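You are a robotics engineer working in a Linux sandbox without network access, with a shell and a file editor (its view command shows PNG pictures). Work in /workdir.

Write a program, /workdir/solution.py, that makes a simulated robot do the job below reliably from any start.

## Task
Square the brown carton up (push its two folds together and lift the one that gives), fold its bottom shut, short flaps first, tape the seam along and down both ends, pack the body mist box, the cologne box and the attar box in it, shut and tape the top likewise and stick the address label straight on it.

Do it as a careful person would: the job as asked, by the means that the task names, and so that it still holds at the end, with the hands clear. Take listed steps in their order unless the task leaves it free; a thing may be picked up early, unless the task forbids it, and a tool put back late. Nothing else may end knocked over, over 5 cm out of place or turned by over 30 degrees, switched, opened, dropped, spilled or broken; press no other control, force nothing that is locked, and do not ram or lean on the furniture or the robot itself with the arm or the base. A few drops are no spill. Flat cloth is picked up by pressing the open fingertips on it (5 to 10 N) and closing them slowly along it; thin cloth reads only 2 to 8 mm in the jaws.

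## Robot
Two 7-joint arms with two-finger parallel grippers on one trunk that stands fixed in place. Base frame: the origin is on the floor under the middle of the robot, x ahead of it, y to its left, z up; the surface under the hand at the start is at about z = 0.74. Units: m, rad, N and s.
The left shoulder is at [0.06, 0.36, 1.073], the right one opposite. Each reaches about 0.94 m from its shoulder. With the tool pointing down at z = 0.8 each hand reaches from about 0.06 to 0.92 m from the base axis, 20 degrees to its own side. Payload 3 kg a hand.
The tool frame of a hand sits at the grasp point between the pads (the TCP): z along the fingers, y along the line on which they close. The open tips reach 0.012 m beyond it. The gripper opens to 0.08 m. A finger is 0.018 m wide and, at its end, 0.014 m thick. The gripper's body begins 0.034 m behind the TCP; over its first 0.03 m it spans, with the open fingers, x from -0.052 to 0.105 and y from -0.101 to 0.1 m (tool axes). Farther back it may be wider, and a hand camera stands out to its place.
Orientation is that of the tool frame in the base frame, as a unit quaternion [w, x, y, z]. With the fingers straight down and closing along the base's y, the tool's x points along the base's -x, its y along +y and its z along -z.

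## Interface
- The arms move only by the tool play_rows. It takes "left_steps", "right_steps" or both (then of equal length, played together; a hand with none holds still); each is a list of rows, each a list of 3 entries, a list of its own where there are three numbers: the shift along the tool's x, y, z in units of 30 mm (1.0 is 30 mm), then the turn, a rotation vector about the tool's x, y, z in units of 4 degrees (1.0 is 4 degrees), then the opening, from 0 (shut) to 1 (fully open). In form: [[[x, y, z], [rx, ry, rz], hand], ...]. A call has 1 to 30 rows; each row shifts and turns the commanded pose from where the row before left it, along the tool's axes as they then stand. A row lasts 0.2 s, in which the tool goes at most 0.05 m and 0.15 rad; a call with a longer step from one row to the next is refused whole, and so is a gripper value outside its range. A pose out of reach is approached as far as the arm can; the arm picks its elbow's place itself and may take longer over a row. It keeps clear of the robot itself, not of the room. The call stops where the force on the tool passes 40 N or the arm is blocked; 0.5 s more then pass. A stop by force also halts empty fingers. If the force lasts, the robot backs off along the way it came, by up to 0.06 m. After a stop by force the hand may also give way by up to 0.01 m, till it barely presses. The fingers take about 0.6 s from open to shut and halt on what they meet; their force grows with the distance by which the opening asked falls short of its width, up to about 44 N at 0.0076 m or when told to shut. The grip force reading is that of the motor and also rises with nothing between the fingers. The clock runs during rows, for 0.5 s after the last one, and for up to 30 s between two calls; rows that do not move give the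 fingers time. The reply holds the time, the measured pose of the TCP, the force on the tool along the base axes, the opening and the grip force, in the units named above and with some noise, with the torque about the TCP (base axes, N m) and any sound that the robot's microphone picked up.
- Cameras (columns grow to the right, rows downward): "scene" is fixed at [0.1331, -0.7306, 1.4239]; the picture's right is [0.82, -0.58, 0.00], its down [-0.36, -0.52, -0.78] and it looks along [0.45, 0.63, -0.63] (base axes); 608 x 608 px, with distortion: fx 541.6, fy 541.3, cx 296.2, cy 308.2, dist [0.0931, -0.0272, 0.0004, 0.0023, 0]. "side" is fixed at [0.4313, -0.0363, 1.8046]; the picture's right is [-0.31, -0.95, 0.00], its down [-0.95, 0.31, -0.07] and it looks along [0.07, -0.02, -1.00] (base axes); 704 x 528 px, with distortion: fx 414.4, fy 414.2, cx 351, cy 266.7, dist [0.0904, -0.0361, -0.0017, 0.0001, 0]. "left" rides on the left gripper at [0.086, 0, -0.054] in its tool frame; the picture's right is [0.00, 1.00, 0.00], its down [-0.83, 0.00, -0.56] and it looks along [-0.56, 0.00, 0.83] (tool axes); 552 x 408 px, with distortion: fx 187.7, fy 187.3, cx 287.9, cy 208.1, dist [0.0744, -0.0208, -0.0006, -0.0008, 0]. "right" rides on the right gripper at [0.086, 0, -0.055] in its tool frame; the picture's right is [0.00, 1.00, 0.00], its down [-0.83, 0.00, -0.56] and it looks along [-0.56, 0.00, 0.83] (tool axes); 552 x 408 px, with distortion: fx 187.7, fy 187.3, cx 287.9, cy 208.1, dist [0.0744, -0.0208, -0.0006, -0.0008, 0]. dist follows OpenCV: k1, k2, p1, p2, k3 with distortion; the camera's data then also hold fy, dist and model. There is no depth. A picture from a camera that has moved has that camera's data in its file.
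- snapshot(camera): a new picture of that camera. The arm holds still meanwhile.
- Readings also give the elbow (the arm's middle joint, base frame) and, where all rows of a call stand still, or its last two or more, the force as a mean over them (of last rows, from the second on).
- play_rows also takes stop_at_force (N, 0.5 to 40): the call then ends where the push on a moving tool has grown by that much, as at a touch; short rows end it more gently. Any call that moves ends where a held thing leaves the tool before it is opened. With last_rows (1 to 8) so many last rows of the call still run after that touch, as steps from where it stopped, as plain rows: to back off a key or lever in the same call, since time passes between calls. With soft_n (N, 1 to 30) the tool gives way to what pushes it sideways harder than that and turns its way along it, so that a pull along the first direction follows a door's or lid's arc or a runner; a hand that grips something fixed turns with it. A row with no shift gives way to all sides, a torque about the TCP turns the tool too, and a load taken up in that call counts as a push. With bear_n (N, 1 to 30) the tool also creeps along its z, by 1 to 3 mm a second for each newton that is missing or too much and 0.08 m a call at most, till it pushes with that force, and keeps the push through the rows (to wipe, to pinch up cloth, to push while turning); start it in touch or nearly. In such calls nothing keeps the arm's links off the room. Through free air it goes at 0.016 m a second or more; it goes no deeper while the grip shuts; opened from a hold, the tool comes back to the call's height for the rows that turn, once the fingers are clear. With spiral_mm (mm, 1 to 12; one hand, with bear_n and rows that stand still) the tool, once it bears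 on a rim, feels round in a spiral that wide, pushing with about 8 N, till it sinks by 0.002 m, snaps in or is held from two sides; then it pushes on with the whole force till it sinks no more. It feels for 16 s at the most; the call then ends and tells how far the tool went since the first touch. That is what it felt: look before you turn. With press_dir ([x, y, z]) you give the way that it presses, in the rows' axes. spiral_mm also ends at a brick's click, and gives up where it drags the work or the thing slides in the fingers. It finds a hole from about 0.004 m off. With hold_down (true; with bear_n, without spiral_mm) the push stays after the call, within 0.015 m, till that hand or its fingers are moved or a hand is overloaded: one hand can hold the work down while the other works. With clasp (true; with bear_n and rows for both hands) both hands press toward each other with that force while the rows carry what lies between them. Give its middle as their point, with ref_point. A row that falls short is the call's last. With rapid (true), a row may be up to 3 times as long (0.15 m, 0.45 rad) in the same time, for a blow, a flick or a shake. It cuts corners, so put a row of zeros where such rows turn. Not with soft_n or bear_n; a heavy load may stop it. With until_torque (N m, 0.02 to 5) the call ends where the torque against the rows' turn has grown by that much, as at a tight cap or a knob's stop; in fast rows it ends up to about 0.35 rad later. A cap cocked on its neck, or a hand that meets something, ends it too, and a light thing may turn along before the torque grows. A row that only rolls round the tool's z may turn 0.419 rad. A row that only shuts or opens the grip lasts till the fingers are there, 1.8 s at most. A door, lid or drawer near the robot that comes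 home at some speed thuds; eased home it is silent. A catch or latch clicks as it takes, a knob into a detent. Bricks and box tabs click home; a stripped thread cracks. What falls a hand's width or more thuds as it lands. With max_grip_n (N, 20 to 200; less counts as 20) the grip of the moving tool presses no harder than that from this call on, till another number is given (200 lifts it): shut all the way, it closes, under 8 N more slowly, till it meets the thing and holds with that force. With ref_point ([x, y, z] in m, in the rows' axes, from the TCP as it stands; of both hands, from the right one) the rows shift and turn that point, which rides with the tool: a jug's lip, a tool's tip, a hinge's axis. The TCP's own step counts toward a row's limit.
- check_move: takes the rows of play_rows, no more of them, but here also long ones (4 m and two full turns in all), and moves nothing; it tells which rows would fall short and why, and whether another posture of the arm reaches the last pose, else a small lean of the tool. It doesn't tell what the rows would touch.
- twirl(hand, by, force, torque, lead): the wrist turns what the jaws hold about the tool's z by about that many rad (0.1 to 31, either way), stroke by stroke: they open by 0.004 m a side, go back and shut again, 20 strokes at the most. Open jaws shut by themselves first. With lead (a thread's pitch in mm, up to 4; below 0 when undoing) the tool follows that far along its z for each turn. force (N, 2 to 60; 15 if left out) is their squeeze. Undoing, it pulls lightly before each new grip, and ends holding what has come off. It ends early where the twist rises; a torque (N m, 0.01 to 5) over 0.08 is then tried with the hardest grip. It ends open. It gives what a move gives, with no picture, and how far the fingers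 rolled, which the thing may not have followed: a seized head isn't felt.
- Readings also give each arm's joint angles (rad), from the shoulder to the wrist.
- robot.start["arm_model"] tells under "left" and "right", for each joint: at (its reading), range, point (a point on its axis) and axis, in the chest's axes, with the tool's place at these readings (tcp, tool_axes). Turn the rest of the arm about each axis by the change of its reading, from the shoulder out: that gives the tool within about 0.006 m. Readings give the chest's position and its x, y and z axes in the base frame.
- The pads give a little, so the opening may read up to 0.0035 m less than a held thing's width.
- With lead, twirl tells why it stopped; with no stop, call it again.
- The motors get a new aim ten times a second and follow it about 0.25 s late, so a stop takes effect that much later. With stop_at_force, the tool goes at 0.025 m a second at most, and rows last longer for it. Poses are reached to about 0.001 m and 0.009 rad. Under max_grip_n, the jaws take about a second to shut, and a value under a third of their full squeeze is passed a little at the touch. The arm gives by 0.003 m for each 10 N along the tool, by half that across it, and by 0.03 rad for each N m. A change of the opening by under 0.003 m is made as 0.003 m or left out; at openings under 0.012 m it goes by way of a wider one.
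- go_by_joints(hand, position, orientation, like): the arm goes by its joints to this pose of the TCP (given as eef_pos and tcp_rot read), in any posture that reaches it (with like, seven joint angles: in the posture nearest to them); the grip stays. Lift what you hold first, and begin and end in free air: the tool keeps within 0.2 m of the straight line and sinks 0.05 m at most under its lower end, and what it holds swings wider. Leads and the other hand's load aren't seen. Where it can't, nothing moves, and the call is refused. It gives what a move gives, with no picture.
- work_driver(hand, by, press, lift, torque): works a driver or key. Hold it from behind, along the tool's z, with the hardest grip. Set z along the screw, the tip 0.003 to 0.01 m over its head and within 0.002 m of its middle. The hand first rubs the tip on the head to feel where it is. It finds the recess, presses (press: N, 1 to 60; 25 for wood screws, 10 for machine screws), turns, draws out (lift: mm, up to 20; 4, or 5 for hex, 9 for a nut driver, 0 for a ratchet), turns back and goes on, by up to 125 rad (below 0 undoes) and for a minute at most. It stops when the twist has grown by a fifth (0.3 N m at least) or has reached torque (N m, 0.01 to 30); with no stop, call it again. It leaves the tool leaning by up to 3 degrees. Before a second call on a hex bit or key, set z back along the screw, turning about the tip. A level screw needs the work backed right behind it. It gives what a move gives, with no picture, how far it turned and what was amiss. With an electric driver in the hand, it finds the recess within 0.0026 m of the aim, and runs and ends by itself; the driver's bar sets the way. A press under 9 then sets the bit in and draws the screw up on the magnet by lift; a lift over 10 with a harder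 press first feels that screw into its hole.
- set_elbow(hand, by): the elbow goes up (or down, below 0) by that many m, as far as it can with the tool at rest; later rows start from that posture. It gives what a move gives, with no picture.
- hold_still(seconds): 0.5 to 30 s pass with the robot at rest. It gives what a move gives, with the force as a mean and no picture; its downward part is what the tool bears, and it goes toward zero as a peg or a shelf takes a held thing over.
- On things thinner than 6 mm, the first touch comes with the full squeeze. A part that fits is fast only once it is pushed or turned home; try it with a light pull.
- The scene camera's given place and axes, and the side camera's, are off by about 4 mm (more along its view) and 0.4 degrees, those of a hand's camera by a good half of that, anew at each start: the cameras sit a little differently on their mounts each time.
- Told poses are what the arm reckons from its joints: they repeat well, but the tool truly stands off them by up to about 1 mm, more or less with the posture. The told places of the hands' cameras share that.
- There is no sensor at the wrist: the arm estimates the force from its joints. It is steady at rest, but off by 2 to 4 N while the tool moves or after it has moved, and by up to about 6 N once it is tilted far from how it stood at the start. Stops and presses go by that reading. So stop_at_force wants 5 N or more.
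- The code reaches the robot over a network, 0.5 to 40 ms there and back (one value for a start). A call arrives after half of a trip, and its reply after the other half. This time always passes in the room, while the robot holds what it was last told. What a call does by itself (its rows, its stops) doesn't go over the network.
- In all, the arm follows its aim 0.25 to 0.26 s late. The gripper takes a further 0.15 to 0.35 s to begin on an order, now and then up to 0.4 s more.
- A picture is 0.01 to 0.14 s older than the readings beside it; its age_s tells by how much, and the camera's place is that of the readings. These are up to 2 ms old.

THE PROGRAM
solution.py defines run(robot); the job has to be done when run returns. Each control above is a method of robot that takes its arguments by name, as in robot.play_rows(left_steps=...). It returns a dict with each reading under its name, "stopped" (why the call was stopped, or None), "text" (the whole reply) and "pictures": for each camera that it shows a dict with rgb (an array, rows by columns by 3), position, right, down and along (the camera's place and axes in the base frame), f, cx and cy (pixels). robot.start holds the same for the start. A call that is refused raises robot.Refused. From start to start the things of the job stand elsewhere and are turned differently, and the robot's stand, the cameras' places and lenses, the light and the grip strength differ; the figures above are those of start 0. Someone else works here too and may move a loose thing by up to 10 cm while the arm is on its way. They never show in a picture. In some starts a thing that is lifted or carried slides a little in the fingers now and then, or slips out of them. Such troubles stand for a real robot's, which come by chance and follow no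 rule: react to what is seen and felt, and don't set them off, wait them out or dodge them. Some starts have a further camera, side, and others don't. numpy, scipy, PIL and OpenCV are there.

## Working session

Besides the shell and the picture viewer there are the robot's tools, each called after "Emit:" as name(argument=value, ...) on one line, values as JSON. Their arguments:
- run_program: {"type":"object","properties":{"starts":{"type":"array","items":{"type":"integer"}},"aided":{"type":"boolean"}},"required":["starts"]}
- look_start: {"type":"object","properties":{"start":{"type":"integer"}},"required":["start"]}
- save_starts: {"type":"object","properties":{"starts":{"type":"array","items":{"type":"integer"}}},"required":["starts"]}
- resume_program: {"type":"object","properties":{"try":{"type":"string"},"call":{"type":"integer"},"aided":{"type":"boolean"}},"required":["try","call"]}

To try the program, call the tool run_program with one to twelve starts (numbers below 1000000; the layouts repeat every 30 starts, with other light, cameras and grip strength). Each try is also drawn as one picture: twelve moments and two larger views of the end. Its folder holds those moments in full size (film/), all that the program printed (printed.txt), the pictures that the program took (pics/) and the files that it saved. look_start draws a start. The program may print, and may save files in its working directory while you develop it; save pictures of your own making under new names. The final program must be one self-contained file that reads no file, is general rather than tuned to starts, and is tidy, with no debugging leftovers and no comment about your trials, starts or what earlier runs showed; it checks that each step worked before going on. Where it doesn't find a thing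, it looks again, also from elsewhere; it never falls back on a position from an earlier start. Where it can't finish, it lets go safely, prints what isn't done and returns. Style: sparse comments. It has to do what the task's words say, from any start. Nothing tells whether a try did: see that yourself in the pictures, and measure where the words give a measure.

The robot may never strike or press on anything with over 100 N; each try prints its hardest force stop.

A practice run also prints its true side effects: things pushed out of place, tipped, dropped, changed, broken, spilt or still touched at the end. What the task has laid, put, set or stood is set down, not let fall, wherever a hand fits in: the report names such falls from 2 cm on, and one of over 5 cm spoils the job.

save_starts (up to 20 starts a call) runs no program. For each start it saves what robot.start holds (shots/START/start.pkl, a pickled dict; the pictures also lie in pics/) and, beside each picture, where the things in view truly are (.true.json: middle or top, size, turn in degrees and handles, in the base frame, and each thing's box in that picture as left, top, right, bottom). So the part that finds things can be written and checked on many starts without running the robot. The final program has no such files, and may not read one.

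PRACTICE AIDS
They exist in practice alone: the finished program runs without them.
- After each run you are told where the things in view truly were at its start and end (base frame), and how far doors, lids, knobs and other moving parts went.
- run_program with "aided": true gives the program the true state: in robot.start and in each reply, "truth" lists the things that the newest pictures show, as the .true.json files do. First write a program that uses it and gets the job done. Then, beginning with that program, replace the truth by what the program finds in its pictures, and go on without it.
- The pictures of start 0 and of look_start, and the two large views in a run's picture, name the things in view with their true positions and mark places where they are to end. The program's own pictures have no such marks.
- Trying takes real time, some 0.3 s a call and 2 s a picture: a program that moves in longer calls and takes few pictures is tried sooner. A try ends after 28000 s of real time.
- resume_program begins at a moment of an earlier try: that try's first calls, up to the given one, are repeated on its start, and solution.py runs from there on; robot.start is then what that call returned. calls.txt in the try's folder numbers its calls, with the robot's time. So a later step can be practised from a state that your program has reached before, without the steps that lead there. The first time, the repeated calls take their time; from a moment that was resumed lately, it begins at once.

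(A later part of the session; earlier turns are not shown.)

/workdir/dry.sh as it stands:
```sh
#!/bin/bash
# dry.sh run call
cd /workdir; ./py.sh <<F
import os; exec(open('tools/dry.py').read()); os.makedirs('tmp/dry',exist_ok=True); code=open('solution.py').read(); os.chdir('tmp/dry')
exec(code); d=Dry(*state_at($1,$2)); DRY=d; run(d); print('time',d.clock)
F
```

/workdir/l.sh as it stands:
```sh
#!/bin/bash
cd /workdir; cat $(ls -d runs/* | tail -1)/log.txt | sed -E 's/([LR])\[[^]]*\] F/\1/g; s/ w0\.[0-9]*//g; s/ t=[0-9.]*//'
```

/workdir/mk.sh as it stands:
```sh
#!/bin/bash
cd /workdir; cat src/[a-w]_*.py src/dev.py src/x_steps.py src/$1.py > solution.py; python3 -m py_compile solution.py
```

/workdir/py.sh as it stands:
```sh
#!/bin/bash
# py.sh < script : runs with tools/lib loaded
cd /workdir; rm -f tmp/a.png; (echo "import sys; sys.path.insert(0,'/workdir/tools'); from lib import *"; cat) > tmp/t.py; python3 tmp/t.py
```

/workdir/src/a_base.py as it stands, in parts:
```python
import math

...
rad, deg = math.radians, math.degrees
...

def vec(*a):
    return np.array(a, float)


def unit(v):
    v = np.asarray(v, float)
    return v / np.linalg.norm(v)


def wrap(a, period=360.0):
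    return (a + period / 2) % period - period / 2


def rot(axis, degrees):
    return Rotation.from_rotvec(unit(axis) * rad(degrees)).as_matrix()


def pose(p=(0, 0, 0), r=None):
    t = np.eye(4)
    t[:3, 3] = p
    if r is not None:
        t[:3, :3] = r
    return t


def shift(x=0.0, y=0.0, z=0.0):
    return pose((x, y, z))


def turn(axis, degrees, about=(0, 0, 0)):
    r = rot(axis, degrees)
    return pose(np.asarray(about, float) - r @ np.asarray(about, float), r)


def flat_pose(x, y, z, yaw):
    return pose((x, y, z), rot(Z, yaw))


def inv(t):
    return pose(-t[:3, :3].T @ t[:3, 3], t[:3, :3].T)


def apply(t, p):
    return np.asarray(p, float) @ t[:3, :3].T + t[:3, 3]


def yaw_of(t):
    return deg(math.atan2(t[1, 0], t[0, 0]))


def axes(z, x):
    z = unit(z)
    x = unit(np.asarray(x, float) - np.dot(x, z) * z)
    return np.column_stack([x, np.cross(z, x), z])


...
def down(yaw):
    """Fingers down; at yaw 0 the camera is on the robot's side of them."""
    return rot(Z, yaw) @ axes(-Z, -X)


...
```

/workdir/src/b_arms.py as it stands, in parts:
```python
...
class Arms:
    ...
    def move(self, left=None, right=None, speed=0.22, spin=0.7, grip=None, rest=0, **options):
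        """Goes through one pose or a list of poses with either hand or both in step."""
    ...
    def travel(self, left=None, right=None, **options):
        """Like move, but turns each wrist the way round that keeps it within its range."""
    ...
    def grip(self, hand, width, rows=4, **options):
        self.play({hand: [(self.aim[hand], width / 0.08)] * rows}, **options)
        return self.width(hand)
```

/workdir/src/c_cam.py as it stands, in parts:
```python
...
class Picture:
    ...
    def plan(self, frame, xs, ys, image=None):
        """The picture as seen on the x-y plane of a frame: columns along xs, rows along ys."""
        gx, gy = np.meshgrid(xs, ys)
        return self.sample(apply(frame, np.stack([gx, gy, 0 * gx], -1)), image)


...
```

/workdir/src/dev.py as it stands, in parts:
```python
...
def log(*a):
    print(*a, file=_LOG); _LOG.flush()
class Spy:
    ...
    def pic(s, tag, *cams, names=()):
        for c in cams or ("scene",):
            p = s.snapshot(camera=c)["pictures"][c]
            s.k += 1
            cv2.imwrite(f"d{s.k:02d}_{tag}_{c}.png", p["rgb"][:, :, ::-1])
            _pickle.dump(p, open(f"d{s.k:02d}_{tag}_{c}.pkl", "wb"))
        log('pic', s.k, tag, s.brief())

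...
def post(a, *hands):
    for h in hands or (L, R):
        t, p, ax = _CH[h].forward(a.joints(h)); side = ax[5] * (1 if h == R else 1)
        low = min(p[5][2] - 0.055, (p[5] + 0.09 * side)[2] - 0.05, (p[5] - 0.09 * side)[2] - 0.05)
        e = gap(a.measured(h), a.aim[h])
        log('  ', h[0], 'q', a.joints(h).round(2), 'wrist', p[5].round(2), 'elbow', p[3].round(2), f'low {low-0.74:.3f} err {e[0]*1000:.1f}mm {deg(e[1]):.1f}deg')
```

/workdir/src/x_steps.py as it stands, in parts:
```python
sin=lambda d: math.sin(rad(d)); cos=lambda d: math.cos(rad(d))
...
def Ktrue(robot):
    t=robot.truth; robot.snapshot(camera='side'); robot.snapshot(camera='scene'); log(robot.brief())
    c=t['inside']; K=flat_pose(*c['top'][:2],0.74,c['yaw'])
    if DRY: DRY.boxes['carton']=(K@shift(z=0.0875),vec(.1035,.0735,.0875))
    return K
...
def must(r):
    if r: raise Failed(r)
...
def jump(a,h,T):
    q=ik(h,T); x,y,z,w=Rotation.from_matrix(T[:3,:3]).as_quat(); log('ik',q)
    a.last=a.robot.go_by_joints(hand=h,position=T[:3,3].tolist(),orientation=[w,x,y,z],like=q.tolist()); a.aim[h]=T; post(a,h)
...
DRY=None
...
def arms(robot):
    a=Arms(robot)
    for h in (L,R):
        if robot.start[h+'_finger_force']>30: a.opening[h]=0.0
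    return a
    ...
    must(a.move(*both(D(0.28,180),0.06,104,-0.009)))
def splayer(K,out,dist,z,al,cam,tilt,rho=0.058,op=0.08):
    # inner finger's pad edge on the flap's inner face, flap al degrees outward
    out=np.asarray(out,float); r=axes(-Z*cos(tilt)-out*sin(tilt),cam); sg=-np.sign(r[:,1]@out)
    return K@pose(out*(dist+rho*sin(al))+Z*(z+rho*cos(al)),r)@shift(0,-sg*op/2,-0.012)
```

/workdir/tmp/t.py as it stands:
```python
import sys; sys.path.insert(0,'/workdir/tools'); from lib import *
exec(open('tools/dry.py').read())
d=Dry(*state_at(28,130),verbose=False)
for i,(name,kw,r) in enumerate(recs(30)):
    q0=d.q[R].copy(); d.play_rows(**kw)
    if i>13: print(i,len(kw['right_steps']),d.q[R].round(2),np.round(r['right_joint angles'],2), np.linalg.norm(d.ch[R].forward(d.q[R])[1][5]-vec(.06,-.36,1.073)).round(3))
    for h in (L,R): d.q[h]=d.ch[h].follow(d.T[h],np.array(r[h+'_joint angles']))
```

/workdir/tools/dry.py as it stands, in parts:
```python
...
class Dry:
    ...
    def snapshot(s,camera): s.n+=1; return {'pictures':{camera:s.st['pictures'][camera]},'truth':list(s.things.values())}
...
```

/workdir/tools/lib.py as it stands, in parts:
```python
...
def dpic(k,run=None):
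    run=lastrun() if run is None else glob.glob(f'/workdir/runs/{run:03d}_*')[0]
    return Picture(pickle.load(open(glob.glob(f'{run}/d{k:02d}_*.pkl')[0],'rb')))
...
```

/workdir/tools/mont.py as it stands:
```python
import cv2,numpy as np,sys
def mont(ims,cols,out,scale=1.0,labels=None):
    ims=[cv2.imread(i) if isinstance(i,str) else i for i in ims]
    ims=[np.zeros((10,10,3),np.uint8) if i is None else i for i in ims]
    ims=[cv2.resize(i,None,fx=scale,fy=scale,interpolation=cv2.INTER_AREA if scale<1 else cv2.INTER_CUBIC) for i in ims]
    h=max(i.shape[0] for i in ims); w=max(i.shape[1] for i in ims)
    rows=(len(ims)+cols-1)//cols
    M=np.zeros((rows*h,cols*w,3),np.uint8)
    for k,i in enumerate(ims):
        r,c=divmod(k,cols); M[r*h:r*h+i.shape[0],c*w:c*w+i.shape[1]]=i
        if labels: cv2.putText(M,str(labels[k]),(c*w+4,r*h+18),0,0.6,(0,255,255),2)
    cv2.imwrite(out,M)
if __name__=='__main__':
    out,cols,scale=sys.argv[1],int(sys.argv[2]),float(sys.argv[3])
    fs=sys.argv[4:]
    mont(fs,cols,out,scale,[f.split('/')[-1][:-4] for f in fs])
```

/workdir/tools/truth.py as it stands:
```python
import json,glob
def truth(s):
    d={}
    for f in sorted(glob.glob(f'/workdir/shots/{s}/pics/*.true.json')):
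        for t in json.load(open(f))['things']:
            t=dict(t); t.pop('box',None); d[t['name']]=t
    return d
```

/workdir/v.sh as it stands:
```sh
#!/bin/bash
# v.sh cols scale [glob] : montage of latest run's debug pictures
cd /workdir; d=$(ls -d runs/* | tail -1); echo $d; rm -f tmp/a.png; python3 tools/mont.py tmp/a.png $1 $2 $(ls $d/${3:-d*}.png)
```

```bash
cd /workdir; python3 - <<'E'
s=open('src/x_steps.py').read(); s=s[:s.index('def splayer')]
s+='''def hinge(out,top=True): return (0.1,0.1 if top else 0.168) if abs(out[0])>0.5 else (0.07,0.1035 if top else 0.1715)
def inflap(K,out,al,tilt,rho=0.058):
    out=np.asarray(out,float); n=out*cos(al)+Z*sin(al); d=-out*sin(al)+Z*cos(al); r,z=hinge(out)
    return K@pose(out*r+Z*z+d*rho-n*0.009*abs(cos(al+tilt)),axes(-Z*cos(tilt)-out*sin(tilt),out))@shift(0,0,-0.012)
def dry_open(K,s,l):
    if not DRY: return
    DRY.boxes.pop('carton',None)
    for i,out in enumerate((X,-X,Y,-Y)):
        r,z=hinge(out); F=K@pose(out*r+Z*z,axes(Z,out))
        DRY.boxes[f'wall{i}']=(F@shift(0.002,0,-0.05),vec(.002,0.17-r,.05)); DRY.boxes[f'cartonflap{i}']=(F@turn(Y,-(s if i<2 else l))@shift(0.002,0,0.035),vec(.002,0.17-r,.035))
BOXGRIP=pose((0.035,0,0.016),axes(-Z,X))
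def box_in(K,u,roll,pitch=27,v=0.028,gapz=0.004):
    B=pose((0,0,0),rot(Y,roll)@axes(Z,-Y)@rot(Y,-pitch)); c=apply(B,[(x,y,z) for x in(-.05,.05) for y in(-.026,.026) for z in(-.018,.018)])
    B=shift(u-c[c[:,2].argsort()[:2],0].mean() if roll==0 else u,-v-(B@BOXGRIP)[1,3],0.008+gapz-c[:,2].min())@B
    c=apply(B,[(x,y,z) for x in(-.05,.05) for y in(-.026,.026) for z in(-.018,.018)]); log('box',c.min(0),c.max(0),'low',c[c[:,2].argmin()],'tcp',(B@BOXGRIP)[:3,3],'drop',B[2,3]-0.026)
    return K@B@BOXGRIP
'''
open('src/x_steps.py','w').write(s)
E
cat > src/x1.py <<'E'
def run(robot):
    robot=Spy(robot); a=arms(robot); K=flat_pose(0.393,-0.052,0.74,-64)
    jump(a,R,pose((0.5,-0.35,1.1),down(30)))
    must(a.travel(None,pose((0.70,-0.34,0.87),down(0)))); robot.pic('leaf','right')
    must(a.move(None,pose((0.6,-0.3,1.0),down(30))))
    pin=pose((0,-0.066,0.155),axes(-Z,X))
    must(a.travel(None,shift(z=0.08)@K@pin,grip={R:0.05})); must(a.move(None,K@pin,speed=0.1))
    a.grip(R,0,rows=7,max_grip_n=20)
    K2=flat_pose(0.36,0.0,0.74,-105)
    must(a.move(None,shift(z=0.09)@K@pin,speed=0.1,rest=2)); robot.pic('up','scene')
    must(a.move(None,[shift(z=0.09)@K2@pin,shift(z=0.02)@K2@pin],speed=0.1)); must(a.move(None,K2@pin,speed=0.03,rest=2))
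    a.grip(R,0.04); must(a.move(None,shift(z=0.1)@K2@pin))
    K=K2 if DRY else Ktrue(robot)
    for k,(out,most) in enumerate(((Y,80),(X,98))):
        dry_open(K,0,-45*k)
        S=lambda al,up=0: [shift(z=up)@inflap(K,o,al,(15*max(0,1+al/50)) if k==0 else 0) for o in (-out,out)]
        must(a.travel(*S(12,0.07),grip={L:0.04,R:0.04})); must(a.move(*S(12),speed=0.1))
        for als in np.linspace(0,-most,9).reshape(3,3): must(a.move(*zip(*[S(al) for al in als]),speed=0.04,rest=2)); robot.snapshot(camera='scene')
        robot.pic('s','scene')
        must(a.move(*zip(*[S(al) for al in np.linspace(-most,-0.4*most,4)]),speed=0.06)); must(a.move(*S(-0.4*most,0.08)))
    robot.pic('s2','scene'); post(a)
    if DRY:
        dry_open(K,-53,-43); print('pack')
        must(a.travel(None,pose((0.5,-0.35,1.05),down(50))))
        for u,roll in ((0.057,-18),(-0.057,18),(0,0)):
            T=box_in(K,u,roll); must(a.travel(shift(z=0.17)@T,grip={L:0.06})); must(a.move(T)); must(a.move(shift(z=0.17)@T))
E
./mk.sh x1; ./dry.sh 30 163; grep box tmp/dry/log.txt
```

```text
#14   l.neck-neck=-8 r.neck-neck=-8 l.body-rear=-2 r.rear-body=-2 l.rear-rear=3 r.rear-rear=3
#20   l.rear-cartonflap3=2 r.rear-cartonflap2=2
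#23   l.rear-cartonflap3=8 r.rear-cartonflap2=8
#25   l.neck-neck=-8 r.neck-neck=-8 l.neck-wrist=-2 r.wrist-neck=-2 l.rear-rear=21 r.rear-rear=21
#26   l.neck-neck=23 r.neck-neck=23
#29   r.rear-cartonflap0=19 l.rear-cartonflap1=19
#31   r.rear-cartonflap0=2 l.rear-cartonflap1=2 r.q4=0.10
#34   r.rear-cartonflap0=1 l.rear-cartonflap1=1 r.q4=0.10
pack
#39   l.finger-wall0=8 l.body-cartonflap0=13 l.neck-cartonflap2=16 l.rear-wall2=24 l.rear-cartonflap2=24
#42   l.finger-wall1=8 l.body-cartonflap1=13 l.neck-cartonflap2=16 l.rear-wall2=24 l.rear-cartonflap2=24
#45   l.body-cartonflap0=8 l.body-cartonflap1=8 l.body-wall0=8 l.body-wall1=8
time 59.99999999999999
box [ 0.0203 -0.0568  0.012 ] [0.0937 0.0486 0.1018] low [0.0442 0.0323 0.012 ] tcp [ 0.0477 -0.028   0.0855] drop 0.030876129105453256
box [-0.0937 -0.0568  0.012 ] [-0.0203  0.0486  0.1018] low [-0.0442  0.0323  0.012 ] tcp [-0.0477 -0.028   0.0855] drop 0.030876129105453256
box [-0.026  -0.0568  0.012 ] [0.026  0.0486 0.0895] low [-0.026   0.0323  0.012 ] tcp [ 0.     -0.028   0.0809] drop 0.02473764242236796
```

```bash
cd /workdir; python3 - <<'E'
s=open('src/x_steps.py').read(); s=s[:s.index('def box_in')]
s+='''def box_in(K,u,roll,pitch=27,v=0.028,gapz=0.002):
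    B=pose((0,0,0),Rotation.from_rotvec(np.radians([-pitch,roll,0])).as_matrix()@axes(Z,-Y)); C=[(x,y,z) for x in(-.05,.05) for y in(-.026,.026) for z in(-.018,.018)]; c=apply(B,C); k=c[:,2].argmin()
    B=shift(u+C[k][1]-c[k,0],-v-(B@BOXGRIP)[1,3],0.008+gapz-c[k,2])@B
    c=apply(B,C); log('box',c.min(0),c.max(0),'low',c[k],'tcp',(B@BOXGRIP)[:3,3],'drop',B[2,3]-0.026)
    return K@B@BOXGRIP
'''
open('src/x_steps.py','w').write(s)
s=open('src/x1.py').read()
s=s.replace("(15*max(0,1+al/50)) if k==0 else 0","(22,10)[k]*min(1,max(0,1+al/50))").replace("box_in(K,u,roll)","box_in(K,u,roll,22 if roll else 27)")
open('src/x1.py','w').write(s)
E
./mk.sh x1; ./dry.sh 30 163; grep box tmp/dry/log.txt
```

```text
#14   l.neck-neck=-2 r.neck-neck=-2 l.body-rear=2 r.rear-body=2 l.rear-rear=9 r.rear-rear=9
#15   r.body-cartonflap2=24 l.body-cartonflap3=24
#20   r.rear-cartonflap2=2 l.rear-cartonflap3=2
#23   r.rear-cartonflap2=8 l.rear-cartonflap3=8
#25   r.wrist-neck=17 l.neck-wrist=17 l.neck-neck=18 r.neck-neck=18
#29   l.rear-cartonflap1=19 r.rear-cartonflap0=19
#31   l.rear-cartonflap1=2 r.rear-cartonflap0=2 r.q4=0.10
#34   l.rear-cartonflap1=1 r.rear-cartonflap0=1 r.q4=0.10
pack
#39   l.cam-cartonflap3=12 l.body-cartonflap0=15 l.finger-wall0=16
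#42   l.cam-cartonflap3=12 l.body-cartonflap1=15 l.finger-wall1=16
#45   l.body-cartonflap0=7 l.body-cartonflap1=7 l.body-wall0=7 l.body-wall1=7 l.neck-cartonflap2=24 l.rear-cartonflap2=24
time 59.99999999999999
box [ 0.0142 -0.056   0.01  ] [0.0805 0.0531 0.0942] low [0.031  0.0368 0.01  ] tcp [ 0.0405 -0.028   0.0791] drop 0.026087749817984448
box [-0.0805 -0.056   0.01  ] [-0.0142  0.0531  0.0942] low [-0.031   0.0368  0.01  ] tcp [-0.0405 -0.028   0.0791] drop 0.026087749817984448
box [-0.026  -0.0568  0.01  ] [0.026  0.0486 0.0875] low [-0.026   0.0323  0.01  ] tcp [ 0.     -0.028   0.0789] drop 0.02273764242236796
```

```bash
cd /workdir; python3 - <<'E'
s=open('src/x1.py').read()
s=s.replace("(22,10)[k]*min(1,max(0,1+al/50))","(30,10)[k]*min(1,max(0,(al+50)/66))").replace("S(12","S(16")
s=s[:s.index("    if DRY:\n")]+'''    dry_open(K,-53,-43)
    must(a.travel(None,pose((0.5,-0.35,1.05),down(50))))
    for n,u,roll in (('body mist box',0.06,-18),('cologne box',-0.06,18),('attar box',0,0)):
        t=robot.truth[n] if n in robot.truth else {'centre':{'b':(.76,.1,.758),'c':(.76,.199,.758),'a':(.76,.3,.758)}[n[0]]}
        G=flat_pose(*t['centre'],180)@BOXGRIP
        must(a.travel(shift(z=0.2)@G,grip={L:0.075})); must(a.move(G,speed=0.12))
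        if not DRY: K=Ktrue(robot); K=K@turn(Z,180) if abs(wrap(yaw_of(K)+110))>90 else K
        a.grip(L,0.04,rows=6,max_grip_n=20); must(a.move(shift(z=0.25)@G,rest=3))
        T=box_in(K,u,roll,22 if roll else 27); must(a.travel(shift(z=0.18)@T)); must(a.move(shift(z=0.02)@T,speed=0.1)); must(a.move(T,speed=0.03,rest=2))
        robot.pic('in','scene'); a.grip(L,0.062); must(a.move(shift(z=0.18)@T))
    robot.pic('packed','left')
'''
open('src/x1.py','w').write(s)
E
./mk.sh x1; ./dry.sh 30 163
```

```text
#14   l.body-rear=8 r.rear-body=8 l.neck-neck=11 r.neck-neck=11 l.rear-rear=19 r.rear-rear=19
#15   l.body-cartonflap3=20 r.body-cartonflap2=20
#16   l.body-cartonflap3=25 r.body-cartonflap2=25
#20   r.rear-cartonflap2=2 l.rear-cartonflap3=2
#23   r.rear-cartonflap2=8 l.rear-cartonflap3=8
#25   l.neck-neck=16 r.neck-neck=16 l.neck-wrist=17 r.wrist-neck=17
#29   r.rear-cartonflap0=19 l.rear-cartonflap1=19
#31   l.rear-cartonflap1=2 r.rear-cartonflap0=2 r.q4=0.10
#34   l.rear-cartonflap1=1 r.rear-cartonflap0=1 r.q4=0.10
#39   l.finger-table=22
#40   l.finger-table=22
#43   l.finger-wall0=22
#44   l.cam-cartonflap3=12 l.body-cartonflap0=13 l.finger-wall0=22 l.body-wall0=24
#46   l.finger-wall0=12 l.cam-cartonflap3=12 l.body-cartonflap0=13 l.body-wall0=24
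#47   l.finger-wall0=21
#49   l.finger-table=22
#50   l.finger-table=22
#53   l.finger-wall1=22
#54   l.cam-cartonflap3=12 l.body-cartonflap1=13 l.finger-wall1=22 l.body-wall1=24
#56   l.finger-wall1=12 l.cam-cartonflap3=12 l.body-cartonflap1=13 l.body-wall1=24
#57   l.finger-wall1=21
#59   l.finger-table=22
#60   l.finger-table=22
#63   l.body-cartonflap0=23 l.body-cartonflap1=23
#64   l.body-cartonflap0=7 l.body-cartonflap1=7 l.body-wall0=7 l.body-wall1=7 l.neck-cartonflap2=24 l.rear-wall2=24
#66   l.body-cartonflap0=7 l.body-cartonflap1=7 l.body-wall0=7 l.body-wall1=7 l.neck-cartonflap2=24 l.rear-wall2=24
time 102.60000000000001
```

```bash
cd /workdir; sed -i "s/K=flat_pose(\*c\['top'\]\[:2\],0.74,c\['yaw'\])/K=flat_pose(*c['top'][:2],0.74,wrap(c['yaw']+120,180)-120)/" src/x_steps.py; ./mk.sh x1
```

```text
(no output)
```

Emit:
resume_program(try="030_start12", call=163, aided=true)

```text
start 12: the program ran to its end; ended at 419 s after 76 calls; force stops 0; side effects: body mist box was let fall 2 cm into its place; cologne box was let fall 2 cm into its place; attar box was let fall 2 cm into its place; picture: runs/033_start12/film.png
truly, at the start (base frame, m): brown carton middle [0.358, -0.123, 0.742], turned -92.0 degrees; body mist box middle [0.31, 0.092, 0.758], turned -124.0 degrees; brown carton inside top [0.313, -0.121, 0.813], turned -92.0 degrees; cologne box middle [0.472, 0.125, 0.758], turned -6.0 degrees; attar box middle [0.6, 0.212, 0.758], turned 97.0 degrees; address label middle [0.556, -0.081, 0.815], turned -84.0 degrees; carton leaflet middle [0.803, -0.255, 0.873], turned -89.0 degrees; brown carton back top flap middle [0.438, -0.266, 0.751], turned to 0.0 degrees (shut 90.0, open 0.0); red tape gun middle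 [0.492, -0.5, 0.769], turned -6.0 degrees; label feeder middle [0.599, -0.076, 0.777], turned -84.0 degrees; brown carton back wall middle [0.352, -0.262, 0.751], turned to 178.0 degrees (shut 90.0, open 0.0); brown carton front top flap middle [0.444, -0.126, 0.742], turned to 0.0 degrees (shut 90.0, open 0.0); brown carton left top flap middle [0.441, -0.096, 0.748], turned to 0.0 degrees (shut 90.0, open 0.0); brown carton left wall middle [0.359, -0.092, 0.748], turned to 2.0 degrees (shut 90.0, open 0.0); brown carton back bottom flap middle [0.266, -0.259, 0.751], turned to 0.0 degrees (shut 90.0, open 0.0)
truly, at the end (base frame, m): brown carton middle [0.437, -0.022, 0.792], turned -107.0 degrees; body mist box middle [0.343, -0.05, 0.765], turned -110.0 degrees; brown carton inside top [0.368, -0.002, 0.748], turned -107.0 degrees; cologne box middle [0.377, 0.053, 0.765], turned 76.0 degrees; attar box middle [0.351, 0.004, 0.762], turned 72.0 degrees; address label middle [0.556, -0.081, 0.815], turned -84.0 degrees; brown carton back top flap middle [0.276, 0.024, 0.87], turned to -40.7 degrees (shut 90.0, open 0.0); brown carton front top flap middle [0.459, -0.029, 0.87], turned to -39.8 degrees (shut 90.0, open 0.0); brown carton left top flap middle [0.404, 0.121, 0.862], turned to -50.4 degrees (shut 90.0, open 0.0); brown carton right top flap middle [0.331, -0.127, 0.862], turned to -50.9 degrees (shut 90.0, open 0.0); brown carton back wall middle [0.299, 0.017, 0.792], turned to 90.7 degrees (shut 90.0, open 0.0); brown carton left wall middle [0.397, 0.095, 0.792], turned to 89.3 degrees (shut 90.0, open 0.0); brown carton right wall middle [0.339, -0.1, 0.792], turned to 89.3 degrees (shut 90.0, open 0.0); brown carton back bottom flap middle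 [0.333, 0.007, 0.742], turned to 90.2 degrees (shut 90.0, open 0.0); brown carton left bottom flap middle [0.387, 0.061, 0.746], turned to 89.9 degrees (shut 90.0, open 0.0); brown carton right bottom flap middle [0.349, -0.066, 0.746], turned to 89.9 degrees (shut 90.0, open 0.0)
truly, parts that move: brown carton back top flap turns from 90 (shut) to 0 (open) degrees: 0 at the start, -81.2 to 5.9 on the way, -40.7 at the end; brown carton back wall turns from 90 (shut) to 0 (open) degrees: 178 at the start, 90.7 to 178 on the way, 90.7 at the end; brown carton front top flap turns from 90 (shut) to 0 (open) degrees: 0 at the start, -79.5 to 1.6 on the way, -39.8 at the end; brown carton left top flap turns from 90 (shut) to 0 (open) degrees: 0 at the start, -98.6 to 0 on the way, -50.4 at the end; brown carton left wall turns from 90 (shut) to 0 (open) degrees: 2 at the start, 2 to 89.3 on the way, 89.3 at the end; brown carton back bottom flap turns from 90 (shut) to 0 (open) degrees: 0 at the start, 0 to 90.3 on the way, 90.2 at the end; brown carton front bottom flap turns from 90 (shut) to 0 (open) degrees: 90.4 at the start, 90.2 to 90.4 on the way, 90.2 at the end; brown carton left bottom flap turns from 90 (shut) to 0 (open) degrees: 90 at the start, 89.9 to 90 on the way, 89.9 at the end
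```

```bash
cd /workdir; ./l.sh | cut -c1-170; ./v.sh 3 0.7
```

```text
ik [ 0.0111 -0.3473  0.0109  2.3639  0.0042  1.1249 -0.5042]
#1 R[-1.3,-0.3,-1.2] 
   r q [ 0.01 -0.35  0.01  2.36  0.    1.13 -0.51] wrist [ 0.41 -0.35  1.31] elbow [ 0.03 -0.36  1.4 ] low 0.512 err 0.3mm 0.2deg
#2 R[-1.4,0.4,-1.3] 
pic 1 leaf 
#4 R[-0.5,0.0,0.8] 
#5 R[-0.4,-0.2,0.2] 
#6 R[-1.1,0.0,0.6] 
#7 R[-0.9,0.3,0.8] | carton=[0.464,-0.017,0.795]y-64t91 bt=2
#8 R[-0.4,-0.3,-1.8] | carton=[0.464,-0.018,0.885]y-64t91
pic 2 up 
#10 R[-0.4,1.0,0.3] | carton=[0.436,-0.019,0.816]y-105t91
#11 R[-1.1,0.3,0.3] | carton=[0.436,-0.02,0.795]y-105t91
#12 R[-0.7,0.2,1.2] | carton=[0.436,-0.02,0.792]y-105t90 bt=4
#13 R[-1.2,0.2,-0.6] 

#16 L[-0.7,0.8,1.0] R[-0.5,0.8,1.1] 
#17 L[1.1,1.3,1.7] R[0.9,2.9,1.0] | carton=[0.436,-0.02,0.793]y-105t90 bt=2
#18 L[5.1,-2.1,1.0] R[-6.9,2.5,-0.4] | carton=[0.439,-0.021,0.792]y-105t90 bt=-21 ft=-15
#20 L[3.1,-1.6,0.8] R[-4.6,3.1,2.5] | bt=-52 ft=-47
#22 L[0.5,-1.9,3.9] R[-4.3,2.0,3.4] | bt=-81 ft=-80
pic 3 s 
#25 L[-1.3,0.5,-1.2] R[0.5,-0.1,0.2] | carton=[0.439,-0.022,0.792]y-105t90 bt=-41 ft=-40
#26 L[-1.2,-0.4,-1.4] R[-0.2,-0.4,-0.2] 
#27 L[-1.2,-0.6,-0.1] R[0.0,0.6,0.1] 
#28 L[-1.7,-0.2,-0.1] R[0.0,0.6,-0.2] 
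#29 L[-2.3,-4.5,1.3] R[0.1,3.5,1.9] | carton=[0.439,-0.022,0.792]y-106t90 lt=-23 rt=-23
#31 L[-0.8,-5.1,2.7] R[-0.1,4.0,2.2] | lt=-60 rt=-61
#33 L[-1.3,-1.5,4.0] R[-1.1,2.6,3.1] | lt=-99 rt=-99
pic 4 s 
#36 L[-0.4,0.9,-1.1] R[-1.4,-0.6,0.1] | carton=[0.438,-0.021,0.792]y-106t90 lt=-50 rt=-51
#37 L[-0.1,1.2,-0.7] R[-0.7,-0.1,-0.7] 
pic 5 s2 
   l q [ 0.74 -0.28 -0.15  2.63 -0.03  0.78 -1.21] wrist [0.33 0.18 1.19] elbow [0.06 0.38 1.4 ] low 0.392 err 1.0mm 0.4deg
   r q [ 0.32 -0.5   0.4   2.8   0.29  0.81 -0.83] wrist [ 0.25 -0.18  1.19] elbow [-0.03 -0.36  1.39] low 0.391 err 1.2mm 0.2deg
#39 R[-0.5,0.3,0.1] 
#40 L[-1.2,0.9,0.4] 
#41 L[-1.5,0.1,-0.2] 

#44 L[0.1,-0.7,-0.1] 
#45 L[-1.2,0.1,-1.9] | body m=[0.759,0.1,1.008]y-90t0
box [ 0.0172 -0.056   0.01  ] [0.0835 0.0531 0.0942] low [0.034  0.0368 0.01  ] tcp [ 0.0435 -0.028   0.0791] drop 0.026087749817984448
#46 L[-0.7,-0.5,-2.9] | body m=[0.352,-0.05,0.972]y-103t28
#47 L[-2.1,-1.3,-3.0] | body m=[0.353,-0.05,0.812]y-103t28
#48 L[-1.8,-0.9,-1.6] | body m=[0.353,-0.05,0.792]y-103t28
pic 6 in 
#50 L[-0.9,-0.3,-0.1] | carton=[0.437,-0.022,0.792]y-106t90 body m=[0.344,-0.05,0.765]y-111t0
#51 L[-1.0,-1.4,-0.3] 
#52 L[-0.2,0.1,0.5] 
#53 L[-1.2,-0.2,0.5] 

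#56 L[-1.5,-0.1,0.4] 
#57 L[-0.3,-0.1,-2.2] | cologn=[0.759,0.198,1.008]y90t0
box [-0.0835 -0.056   0.01  ] [-0.0172  0.0531  0.0942] low [-0.034   0.0368  0.01  ] tcp [-0.0435 -0.028   0.0791] drop 0.026087749817984448
#58 L[0.7,-1.0,-2.0] | cologn=[0.379,0.048,0.97]y71t28
#59 L[-0.5,-1.3,-0.8] | cologn=[0.38,0.048,0.81]y71t28
#60 L[-0.8,-1.1,-2.9] | cologn=[0.38,0.047,0.79]y71t28
pic 7 in 
#62 L[-1.4,-1.9,-1.2] | cologn=[0.377,0.05,0.765]y78t0 carton=[0.437,-0.022,0.792]y-107t90
#63 L[-1.6,-0.3,0.2] 
#64 L[0.9,0.1,-1.8] 
#65 L[-1.2,-0.4,0.9] | perfum=[0.97,0.654,0.795]y-88t0

#68 L[-1.4,-0.4,2.3] 
#69 L[-1.3,-0.7,-1.1] | attar =[0.759,0.3,1.008]y90t0
box [-0.026  -0.0568  0.01  ] [0.026  0.0486 0.0875] low [-0.026   0.0323  0.01  ] tcp [ 0.     -0.028   0.0789] drop 0.02273764242236796
#70 L[-0.7,-1.0,-2.3] | attar =[0.361,0.0,0.967]y73t27
#71 L[-1.8,-0.5,-1.1] | attar =[0.362,0.0,0.807]y73t27
#72 L[-2.2,-0.8,-1.1] | attar =[0.363,0.0,0.786]y73t27 cologn=[0.377,0.052,0.765]y77t0
pic 8 in 
#74 L[-2.2,-1.3,0.3] | attar =[0.351,0.004,0.762]y72t0 cologn=[0.377,0.053,0.765]y76t0 body m=[0.343,-0.05,0.765]y-110t0
#75 L[-2.4,-1.6,-1.7] 
pic 9 packed 
runs/033_start12
```

View /workdir/tmp/a.png

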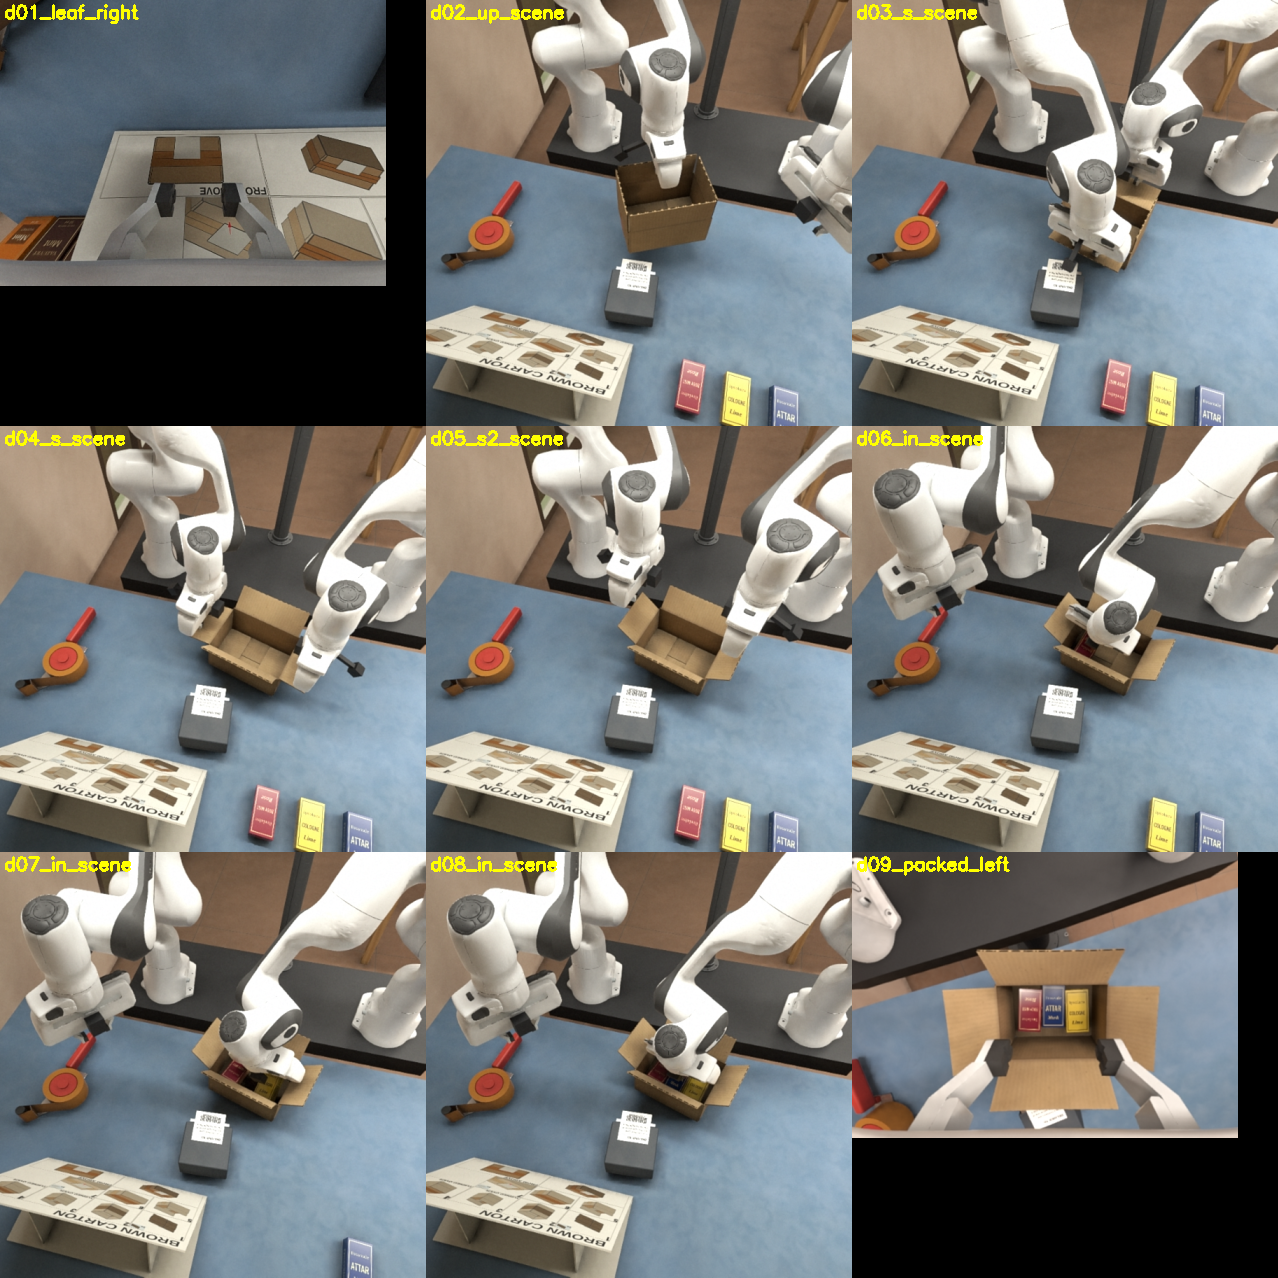

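```bash
cd /workdir; cp src/x1.py src/x_pack.py
./py.sh <<'E'
p=dpic(1,33); best=None
c=np.array([[217,196],[315,196],[318,262],[214,262]],float)
F=flat_pose(0.803,-0.255,0.873,-89)@turn(X,54)
im=p.plan(F,np.arange(-.14,.2,.0004),np.arange(.06,-.17,-.0004))[0][:,:,::-1]
cv2.imwrite('tmp/a.png',(255*(im/255.)**0.7).astype(np.uint8))
E
```

```text
(no output)
```

View /workdir/tmp/a.png

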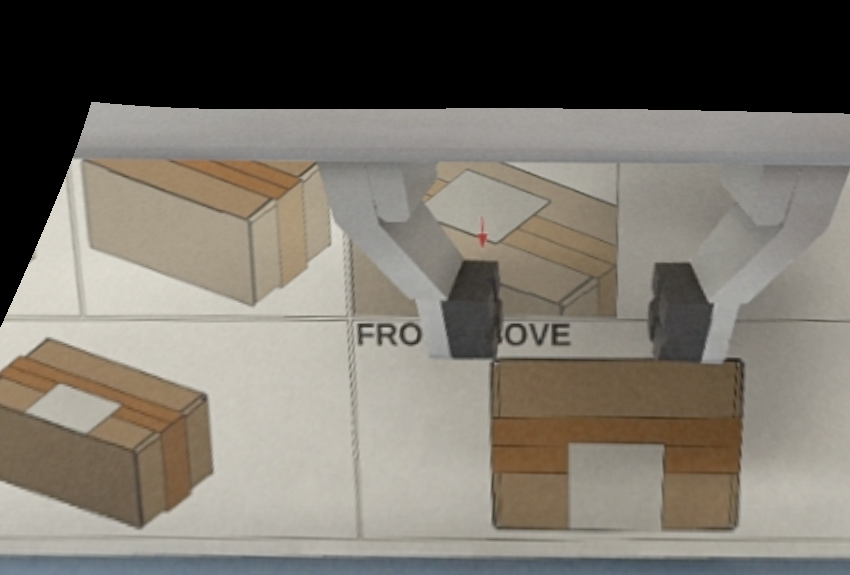

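```bash
cd /workdir
mkdir -p old; cp -r src tools old/; git init -q 2>/dev/null; printf 'runs\nshots\ntmp\npics\n__pycache__\nstart0\n' > .gitignore; rm src/x*.py
cat > src/d_kin.py <<'E'


# ---------------------------------------------------------------- reach and clearance

EASY = vec(0.2, 0.0, 0.2, 2.2, 0.0, 1.2, -0.8)
EASE = vec(0.5, 0.5, 0.5, 0.25, 0.15, 0.25, 0)


class Chain:
    """One arm's joints, from the model that the robot tells. Works on many poses at once."""

    def __init__(self, model, chest):
        self.at = np.array(model["at"])
        self.low, self.high = np.array(model["range"]).T
        self.points = np.array(model["point"]) + chest
        self.axes = np.array([unit(a) for a in model["axis"]])
        self.tool = pose(np.add(model["tcp"], chest), Rotation.from_matrix(np.array(model["tool_axes"]).T).as_matrix())

    def forward(self, joints):
        """The tool's places and axes, and each joint's point and axis."""
        r, p = np.tile(np.eye(3), (len(joints), 1, 1)), np.zeros((len(joints), 3))
        points, directions = [], []
        for point, axis, angles in zip(self.points, self.axes, (joints - self.at).T):
            points.append(r @ point + p)
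            directions.append(r @ axis)
            r = r @ Rotation.from_rotvec(np.outer(angles, axis)).as_matrix()
            p = points[-1] - r @ point
        return r @ self.tool[:3, 3] + p, r @ self.tool[:3, :3], np.stack(points, 1), np.stack(directions, 1)

    def postures(self, goals):
        """Comfortable joint angles for the poses, and how far these stay from their limits (below 0: out of reach)."""
        goals = np.reshape(goals, (-1, 4, 4))
        q = np.tile(EASY, (len(goals), 1))
        for k in range(24):
            p, r, points, directions = self.forward(q)
            error = np.hstack([goals[:, :3, 3] - p, np.cross(r[:, :, 2], goals[:, :3, 2])])
            columns = np.concatenate([np.cross(directions, p[:, None] - points), directions], 2)
            free = (EASY - q) * EASE * (k < 18)
            wanted = error - np.einsum("nji,nj->ni", columns, free)
            weights = np.linalg.solve(columns.transpose(0, 2, 1) @ columns + 1e-3 * np.eye(6), wanted[..., None])
            step = (columns @ weights)[..., 0] + free
            q += step / np.maximum(1, np.abs(step).max(1, keepdims=True) / 0.4)
            q[:, :6] = np.clip(q, self.low, self.high)[:, :6]
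        p, r, _, directions = self.forward(q)
        sine = (np.cross(r[:, :, 0], goals[:, :3, 0]) * directions[:, 6]).sum(1)
        twist = np.arctan2(sine, (r[:, :, 0] * goals[:, :3, 0]).sum(1))
        q[:, 6] = EASY[6] + wrap(q[:, 6] + twist - EASY[6], 2 * math.pi)
        bent = q[:, 3] - 0.7
        margin = np.minimum(np.minimum(q - self.low, self.high - q).min(1), bent)
        return q, margin - 10 * np.linalg.norm(error, axis=1)


def grid(*ticks):
    return np.array(list(itertools.product(*ticks)), float)


def balls(points, radius):
    return np.column_stack([points, np.full(len(points), radius)])


def moved(frames, shape):
    return np.vstack([np.column_stack([apply(t, shape[:, :3]), shape[:, 3]]) for t in np.reshape(frames, (-1, 4, 4))])


def hand_shape(opening):
    finger = opening / 2 + 0.007
    return np.vstack([
        balls(grid([0], [-finger, finger], [0.004, -0.012, -0.028]), 0.01),
        balls(grid([-0.011, 0.011], np.linspace(-0.091, 0.091, 11), [-0.044]), 0.01),
        balls(grid([0], np.linspace(-0.075, 0.075, 5), [-0.075]), 0.028),
        balls([(-0.034, 0, -0.064), (0.097, 0, -0.067)], 0.024),
        balls(grid([0], [0], [-0.14, -0.21]), 0.065)])


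def clearance(shape, blocks):
    """The least distance between balls and blocks, each given as its middle's pose and its half size."""
    least = 1.0
    for frame, half in blocks:
        q = np.abs(apply(inv(frame), shape[:, :3])) - half
        least = min(least, (np.linalg.norm(np.maximum(q, 0), axis=1) + np.minimum(q.max(1), 0) - shape[:, 3]).min())
    return least
E
sed -i 's/^import math$/import itertools\nimport math/' src/a_base.py
python3 - <<'E'
s=open('/workdir/src/a_base.py').read()
s=s.replace('''def vec(*a):''','''def sin(degrees):
    return math.sin(rad(degrees))


def cos(degrees):
    return math.cos(rad(degrees))


def vec(*a):''').replace('''def turn(axis''','''def above(t, height):
    return shift(z=height) @ t


def turn(axis''')
open('/workdir/src/a_base.py','w').write(s)
E
cat > src/e_poses.py <<'E'


# ---------------------------------------------------------------- the things, and how the hands meet them
# The standing carton's frame has x along the seam, toward where the tape ends, and lies at the height of its rim.

TABLE = 0.74
CARD, FLAP = 0.0035, 0.0705
INNER = vec(0.1, 0.07, 0)
OUTER = INNER + CARD
UPENDED, UPRIGHT = TABLE + 0.168, TABLE + 0.1
SHUT = 0.0055
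TIP = 0.012
BOX = vec(0.05, 0.026, 0.018)
LABEL = vec(0.038, 0.04, 0)
FEEDER_TOP = TABLE + 0.075
ROLLER = vec(0.1363, -0.0485, 0.029)
GUN_GRIP = pose((-0.04, -0.0175, 0.029), down(0))
GUN_SHAPE = np.vstack([balls(np.linspace((-0.14, -0.0175, 0.029), (-0.03, -0.0175, 0.029), 6), 0.017),
                       balls([(0.0365 + 0.03 * cos(a), 0.0075 + 0.03 * sin(a), 0.029) for a in range(0, 360, 45)], 0.032),
                       balls(np.linspace((0.02, -0.04, 0.029), (0.13, -0.04, 0.029), 4), 0.029)])


def inward(out, tilt):
    return -Z * cos(tilt) - out * sin(tilt)


def on_flap(out, angle, along, off=0.0):
    """A point on the flap at the side `out`, folded in by that angle, `off` its inner face."""
    hinge = out * INNER + Z * CARD * abs(out[1])
    return hinge + (Z * cos(angle) - out * sin(angle)) * along + (out * cos(angle) + Z * sin(angle)) * off


def tips_at(point, out, tilt):
    return pose(point, axes(inward(out, tilt), out * cos(tilt) - Z * sin(tilt))) @ shift(z=-TIP)


def corners_at(point, out, tilt):
    """The leading corners of both fingertips at a point."""
    return tips_at(point, out, tilt) @ shift(0.009 if tilt <= 90 else -0.009)


def pushing(out, inside, height, opening):
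    """The back of one finger on a short flap, the other finger outside the wall."""
    return pose(out * (INNER[0] - inside + opening / 2 + 0.014) + Z * (height + TIP), axes(-Z, np.cross(Z, out)))


def on_edge(out, angle):
    return tips_at(on_flap(out, angle, FLAP, CARD), out, np.interp(angle, (-40, 0, 90), (50, 42, 22)))


def splaying(out, angle):
    tilt = np.interp(angle, (-100, -50, 16), (-15, 0, 30 if out[1] else 10))
    return tips_at(on_flap(out, angle, 0.058, -0.009 * abs(cos(angle + tilt))), out, tilt)


ON_SHORT_FLAPS = pose((0, -0.035, 0.0075), axes(-Z, -Y))
ON_SEAM = pose((0.03, 0, SHUT + 0.0023), axes(-Z, X - Y)) @ turn(Y, -15) @ shift(z=-TIP)
BESIDE_SEAM = tips_at(vec(-0.02, -0.045, SHUT + 0.0045), -Y, 30)


def rolling(along, height, facing, slope, depth):
    """The hand with the gun, whose roller is pressed `depth` into a point of the seam's plane."""
    centre = vec(along, 0, SHUT + height) + vec(cos(facing), 0, sin(facing)) * (depth - 0.014)
    return pose(centre, axes(Y, vec(cos(slope), 0, sin(slope)))) @ pose(-ROLLER) @ GUN_GRIP
E
./py.sh <<'E'
import time,os
exec(open('tools/dry.py').read())
st=pickle.load(open('shots/12/start.pkl','rb')); ch={h:Chain(st['arm_model'][h],vec(*st['chest position'])) for h in (L,R)}
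print({tuple(np.round(pickle.load(open(f'shots/{s}/start.pkl','rb'))['chest position'],2)+0) for s in range(30)})
P=np.array([pickle.load(open(f'shots/{s}/start.pkl','rb'))[h+'_eef_pos'] for s in range(40) for h in (L,R)]); print(P[::2].min(0),P[::2].max(0),P[1::2].min(0),P[1::2].max(0))
tape={R:[rolling(-.1035,-.05,0,-65,-.015),rolling(-.1035,0,0,-65,0),rolling(0,0,-90,-105,0),rolling(.1035,0,-180,-142,0),rolling(.1035,-.05,-180,-142,0),on_edge(Y,0),on_edge(Y,88)],
      L:[ON_SHORT_FLAPS,ON_SEAM,BESIDE_SEAM,on_edge(-Y,0)]}
pack={h:[splaying(s*X,-98),splaying(s*Y,-80),splaying(s*Y,16),pushing(s*X,-.065,.025,0),pushing(s*X,.024,-.024,.05)] for h,s in ((L,-1),(R,1))}
for name,G in (('tape',tape),('pack',pack)):
  t0=time.time(); print(name)
  for x in (.34,.37,.40,.44,.48,.52,.58,.64):
    row=[]
    for y in (.06,0,-.05,-.1,-.16,-.22):
        ps=np.arange(-220,-69,5); m=np.full(len(ps),9.)
        for h in (L,R):
            m=np.minimum(m,ch[h].postures([[flat_pose(x,y,UPRIGHT,p)@t for t in G[h]] for p in ps])[1].reshape(len(ps),-1).min(1))
        ok=ps[m>0.1]; row.append(f'{ok.min()}..{ok.max()}({m.max():.2f})' if len(ok) else f'  {ps[m.argmax()]}({m.max():.2f})  ')
    print(x,*[f'{r:17}' for r in row])
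  print(time.time()-t0)
E
```

```text
{(np.float64(0.0), np.float64(0.0), np.float64(1.07))}
[0.4064 0.0523 0.9786] [0.6738 0.3761 1.085 ] [ 0.4288 -0.4071  0.9801] [ 0.6557 -0.1247  1.0831]
tape
0.34   -100(-0.40)       -110(0.03)        -120(0.09)      -125..-120(0.20)  -130..-120(0.25)  -135..-120(0.21) 
0.37   -150(0.00)        -110(0.01)      -120..-115(0.13)  -125..-120(0.13)  -130..-115(0.25)  -150..-125(0.29) 
0.4 -145..-145(0.15)  -145..-145(0.10)    -145(0.08)      -125..-110(0.19)  -145..-120(0.30)  -155..-125(0.19) 
0.44 -180..-150(0.19)  -150..-145(0.22)  -150..-145(0.22)  -150..-120(0.16)  -155..-130(0.21)  -160..-110(0.23) 
0.48 -185..-160(0.20)  -160..-155(0.18)  -155..-150(0.24)  -155..-140(0.27)  -160..-135(0.23)  -165..-100(0.31) 
0.52 -190..-170(0.27)  -195..-165(0.18)  -165..-160(0.16)  -165..-155(0.21)  -165..-155(0.26)  -170..-150(0.33) 
0.58 -195..-185(0.33)  -200..-180(0.29)  -200..-180(0.21)  -205..-175(0.18)  -210..-175(0.19)  -180..-175(0.19) 
0.64 -200..-195(0.16)  -205..-195(0.25)  -205..-195(0.34)  -210..-190(0.29)  -215..-190(0.26)    -190(0.04)     
2.673999786376953
pack
0.34 -220..-100(0.30)  -210..-165(0.25)  -200..-185(0.13)    -190(0.04)        -80(-0.06)        -80(-0.03)     
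0.37 -220..-90(0.38)   -215..-90(0.31)   -215..-180(0.21)  -195..-195(0.10)    -85(0.04)         -85(0.07)      
0.4 -220..-85(0.46)   -220..-90(0.38)   -220..-90(0.27)   -220..-90(0.17)   -90..-90(0.12)    -90..-85(0.13)   
0.44 -220..-80(0.55)   -220..-85(0.46)   -220..-85(0.36)   -220..-85(0.26)   -105..-85(0.20)   -105..-80(0.23)  
0.48 -220..-75(0.63)   -220..-80(0.54)   -220..-80(0.46)   -210..-80(0.30)   -120..-75(0.32)   -115..-75(0.33)  
0.52 -220..-70(0.73)   -220..-70(0.58)   -220..-75(0.43)   -185..-70(0.43)   -140..-70(0.40)   -135..-75(0.44)  
0.58 -220..-100(0.66)  -185..-75(0.62)   -170..-70(0.61)   -160..-70(0.58)   -145..-70(0.60)   -135..-70(0.60)  
0.64 -165..-125(0.60)  -155..-115(0.61)  -145..-105(0.60)  -140..-90(0.59)   -130..-70(0.55)   -115..-70(0.49)  
2.5092756748199463
```

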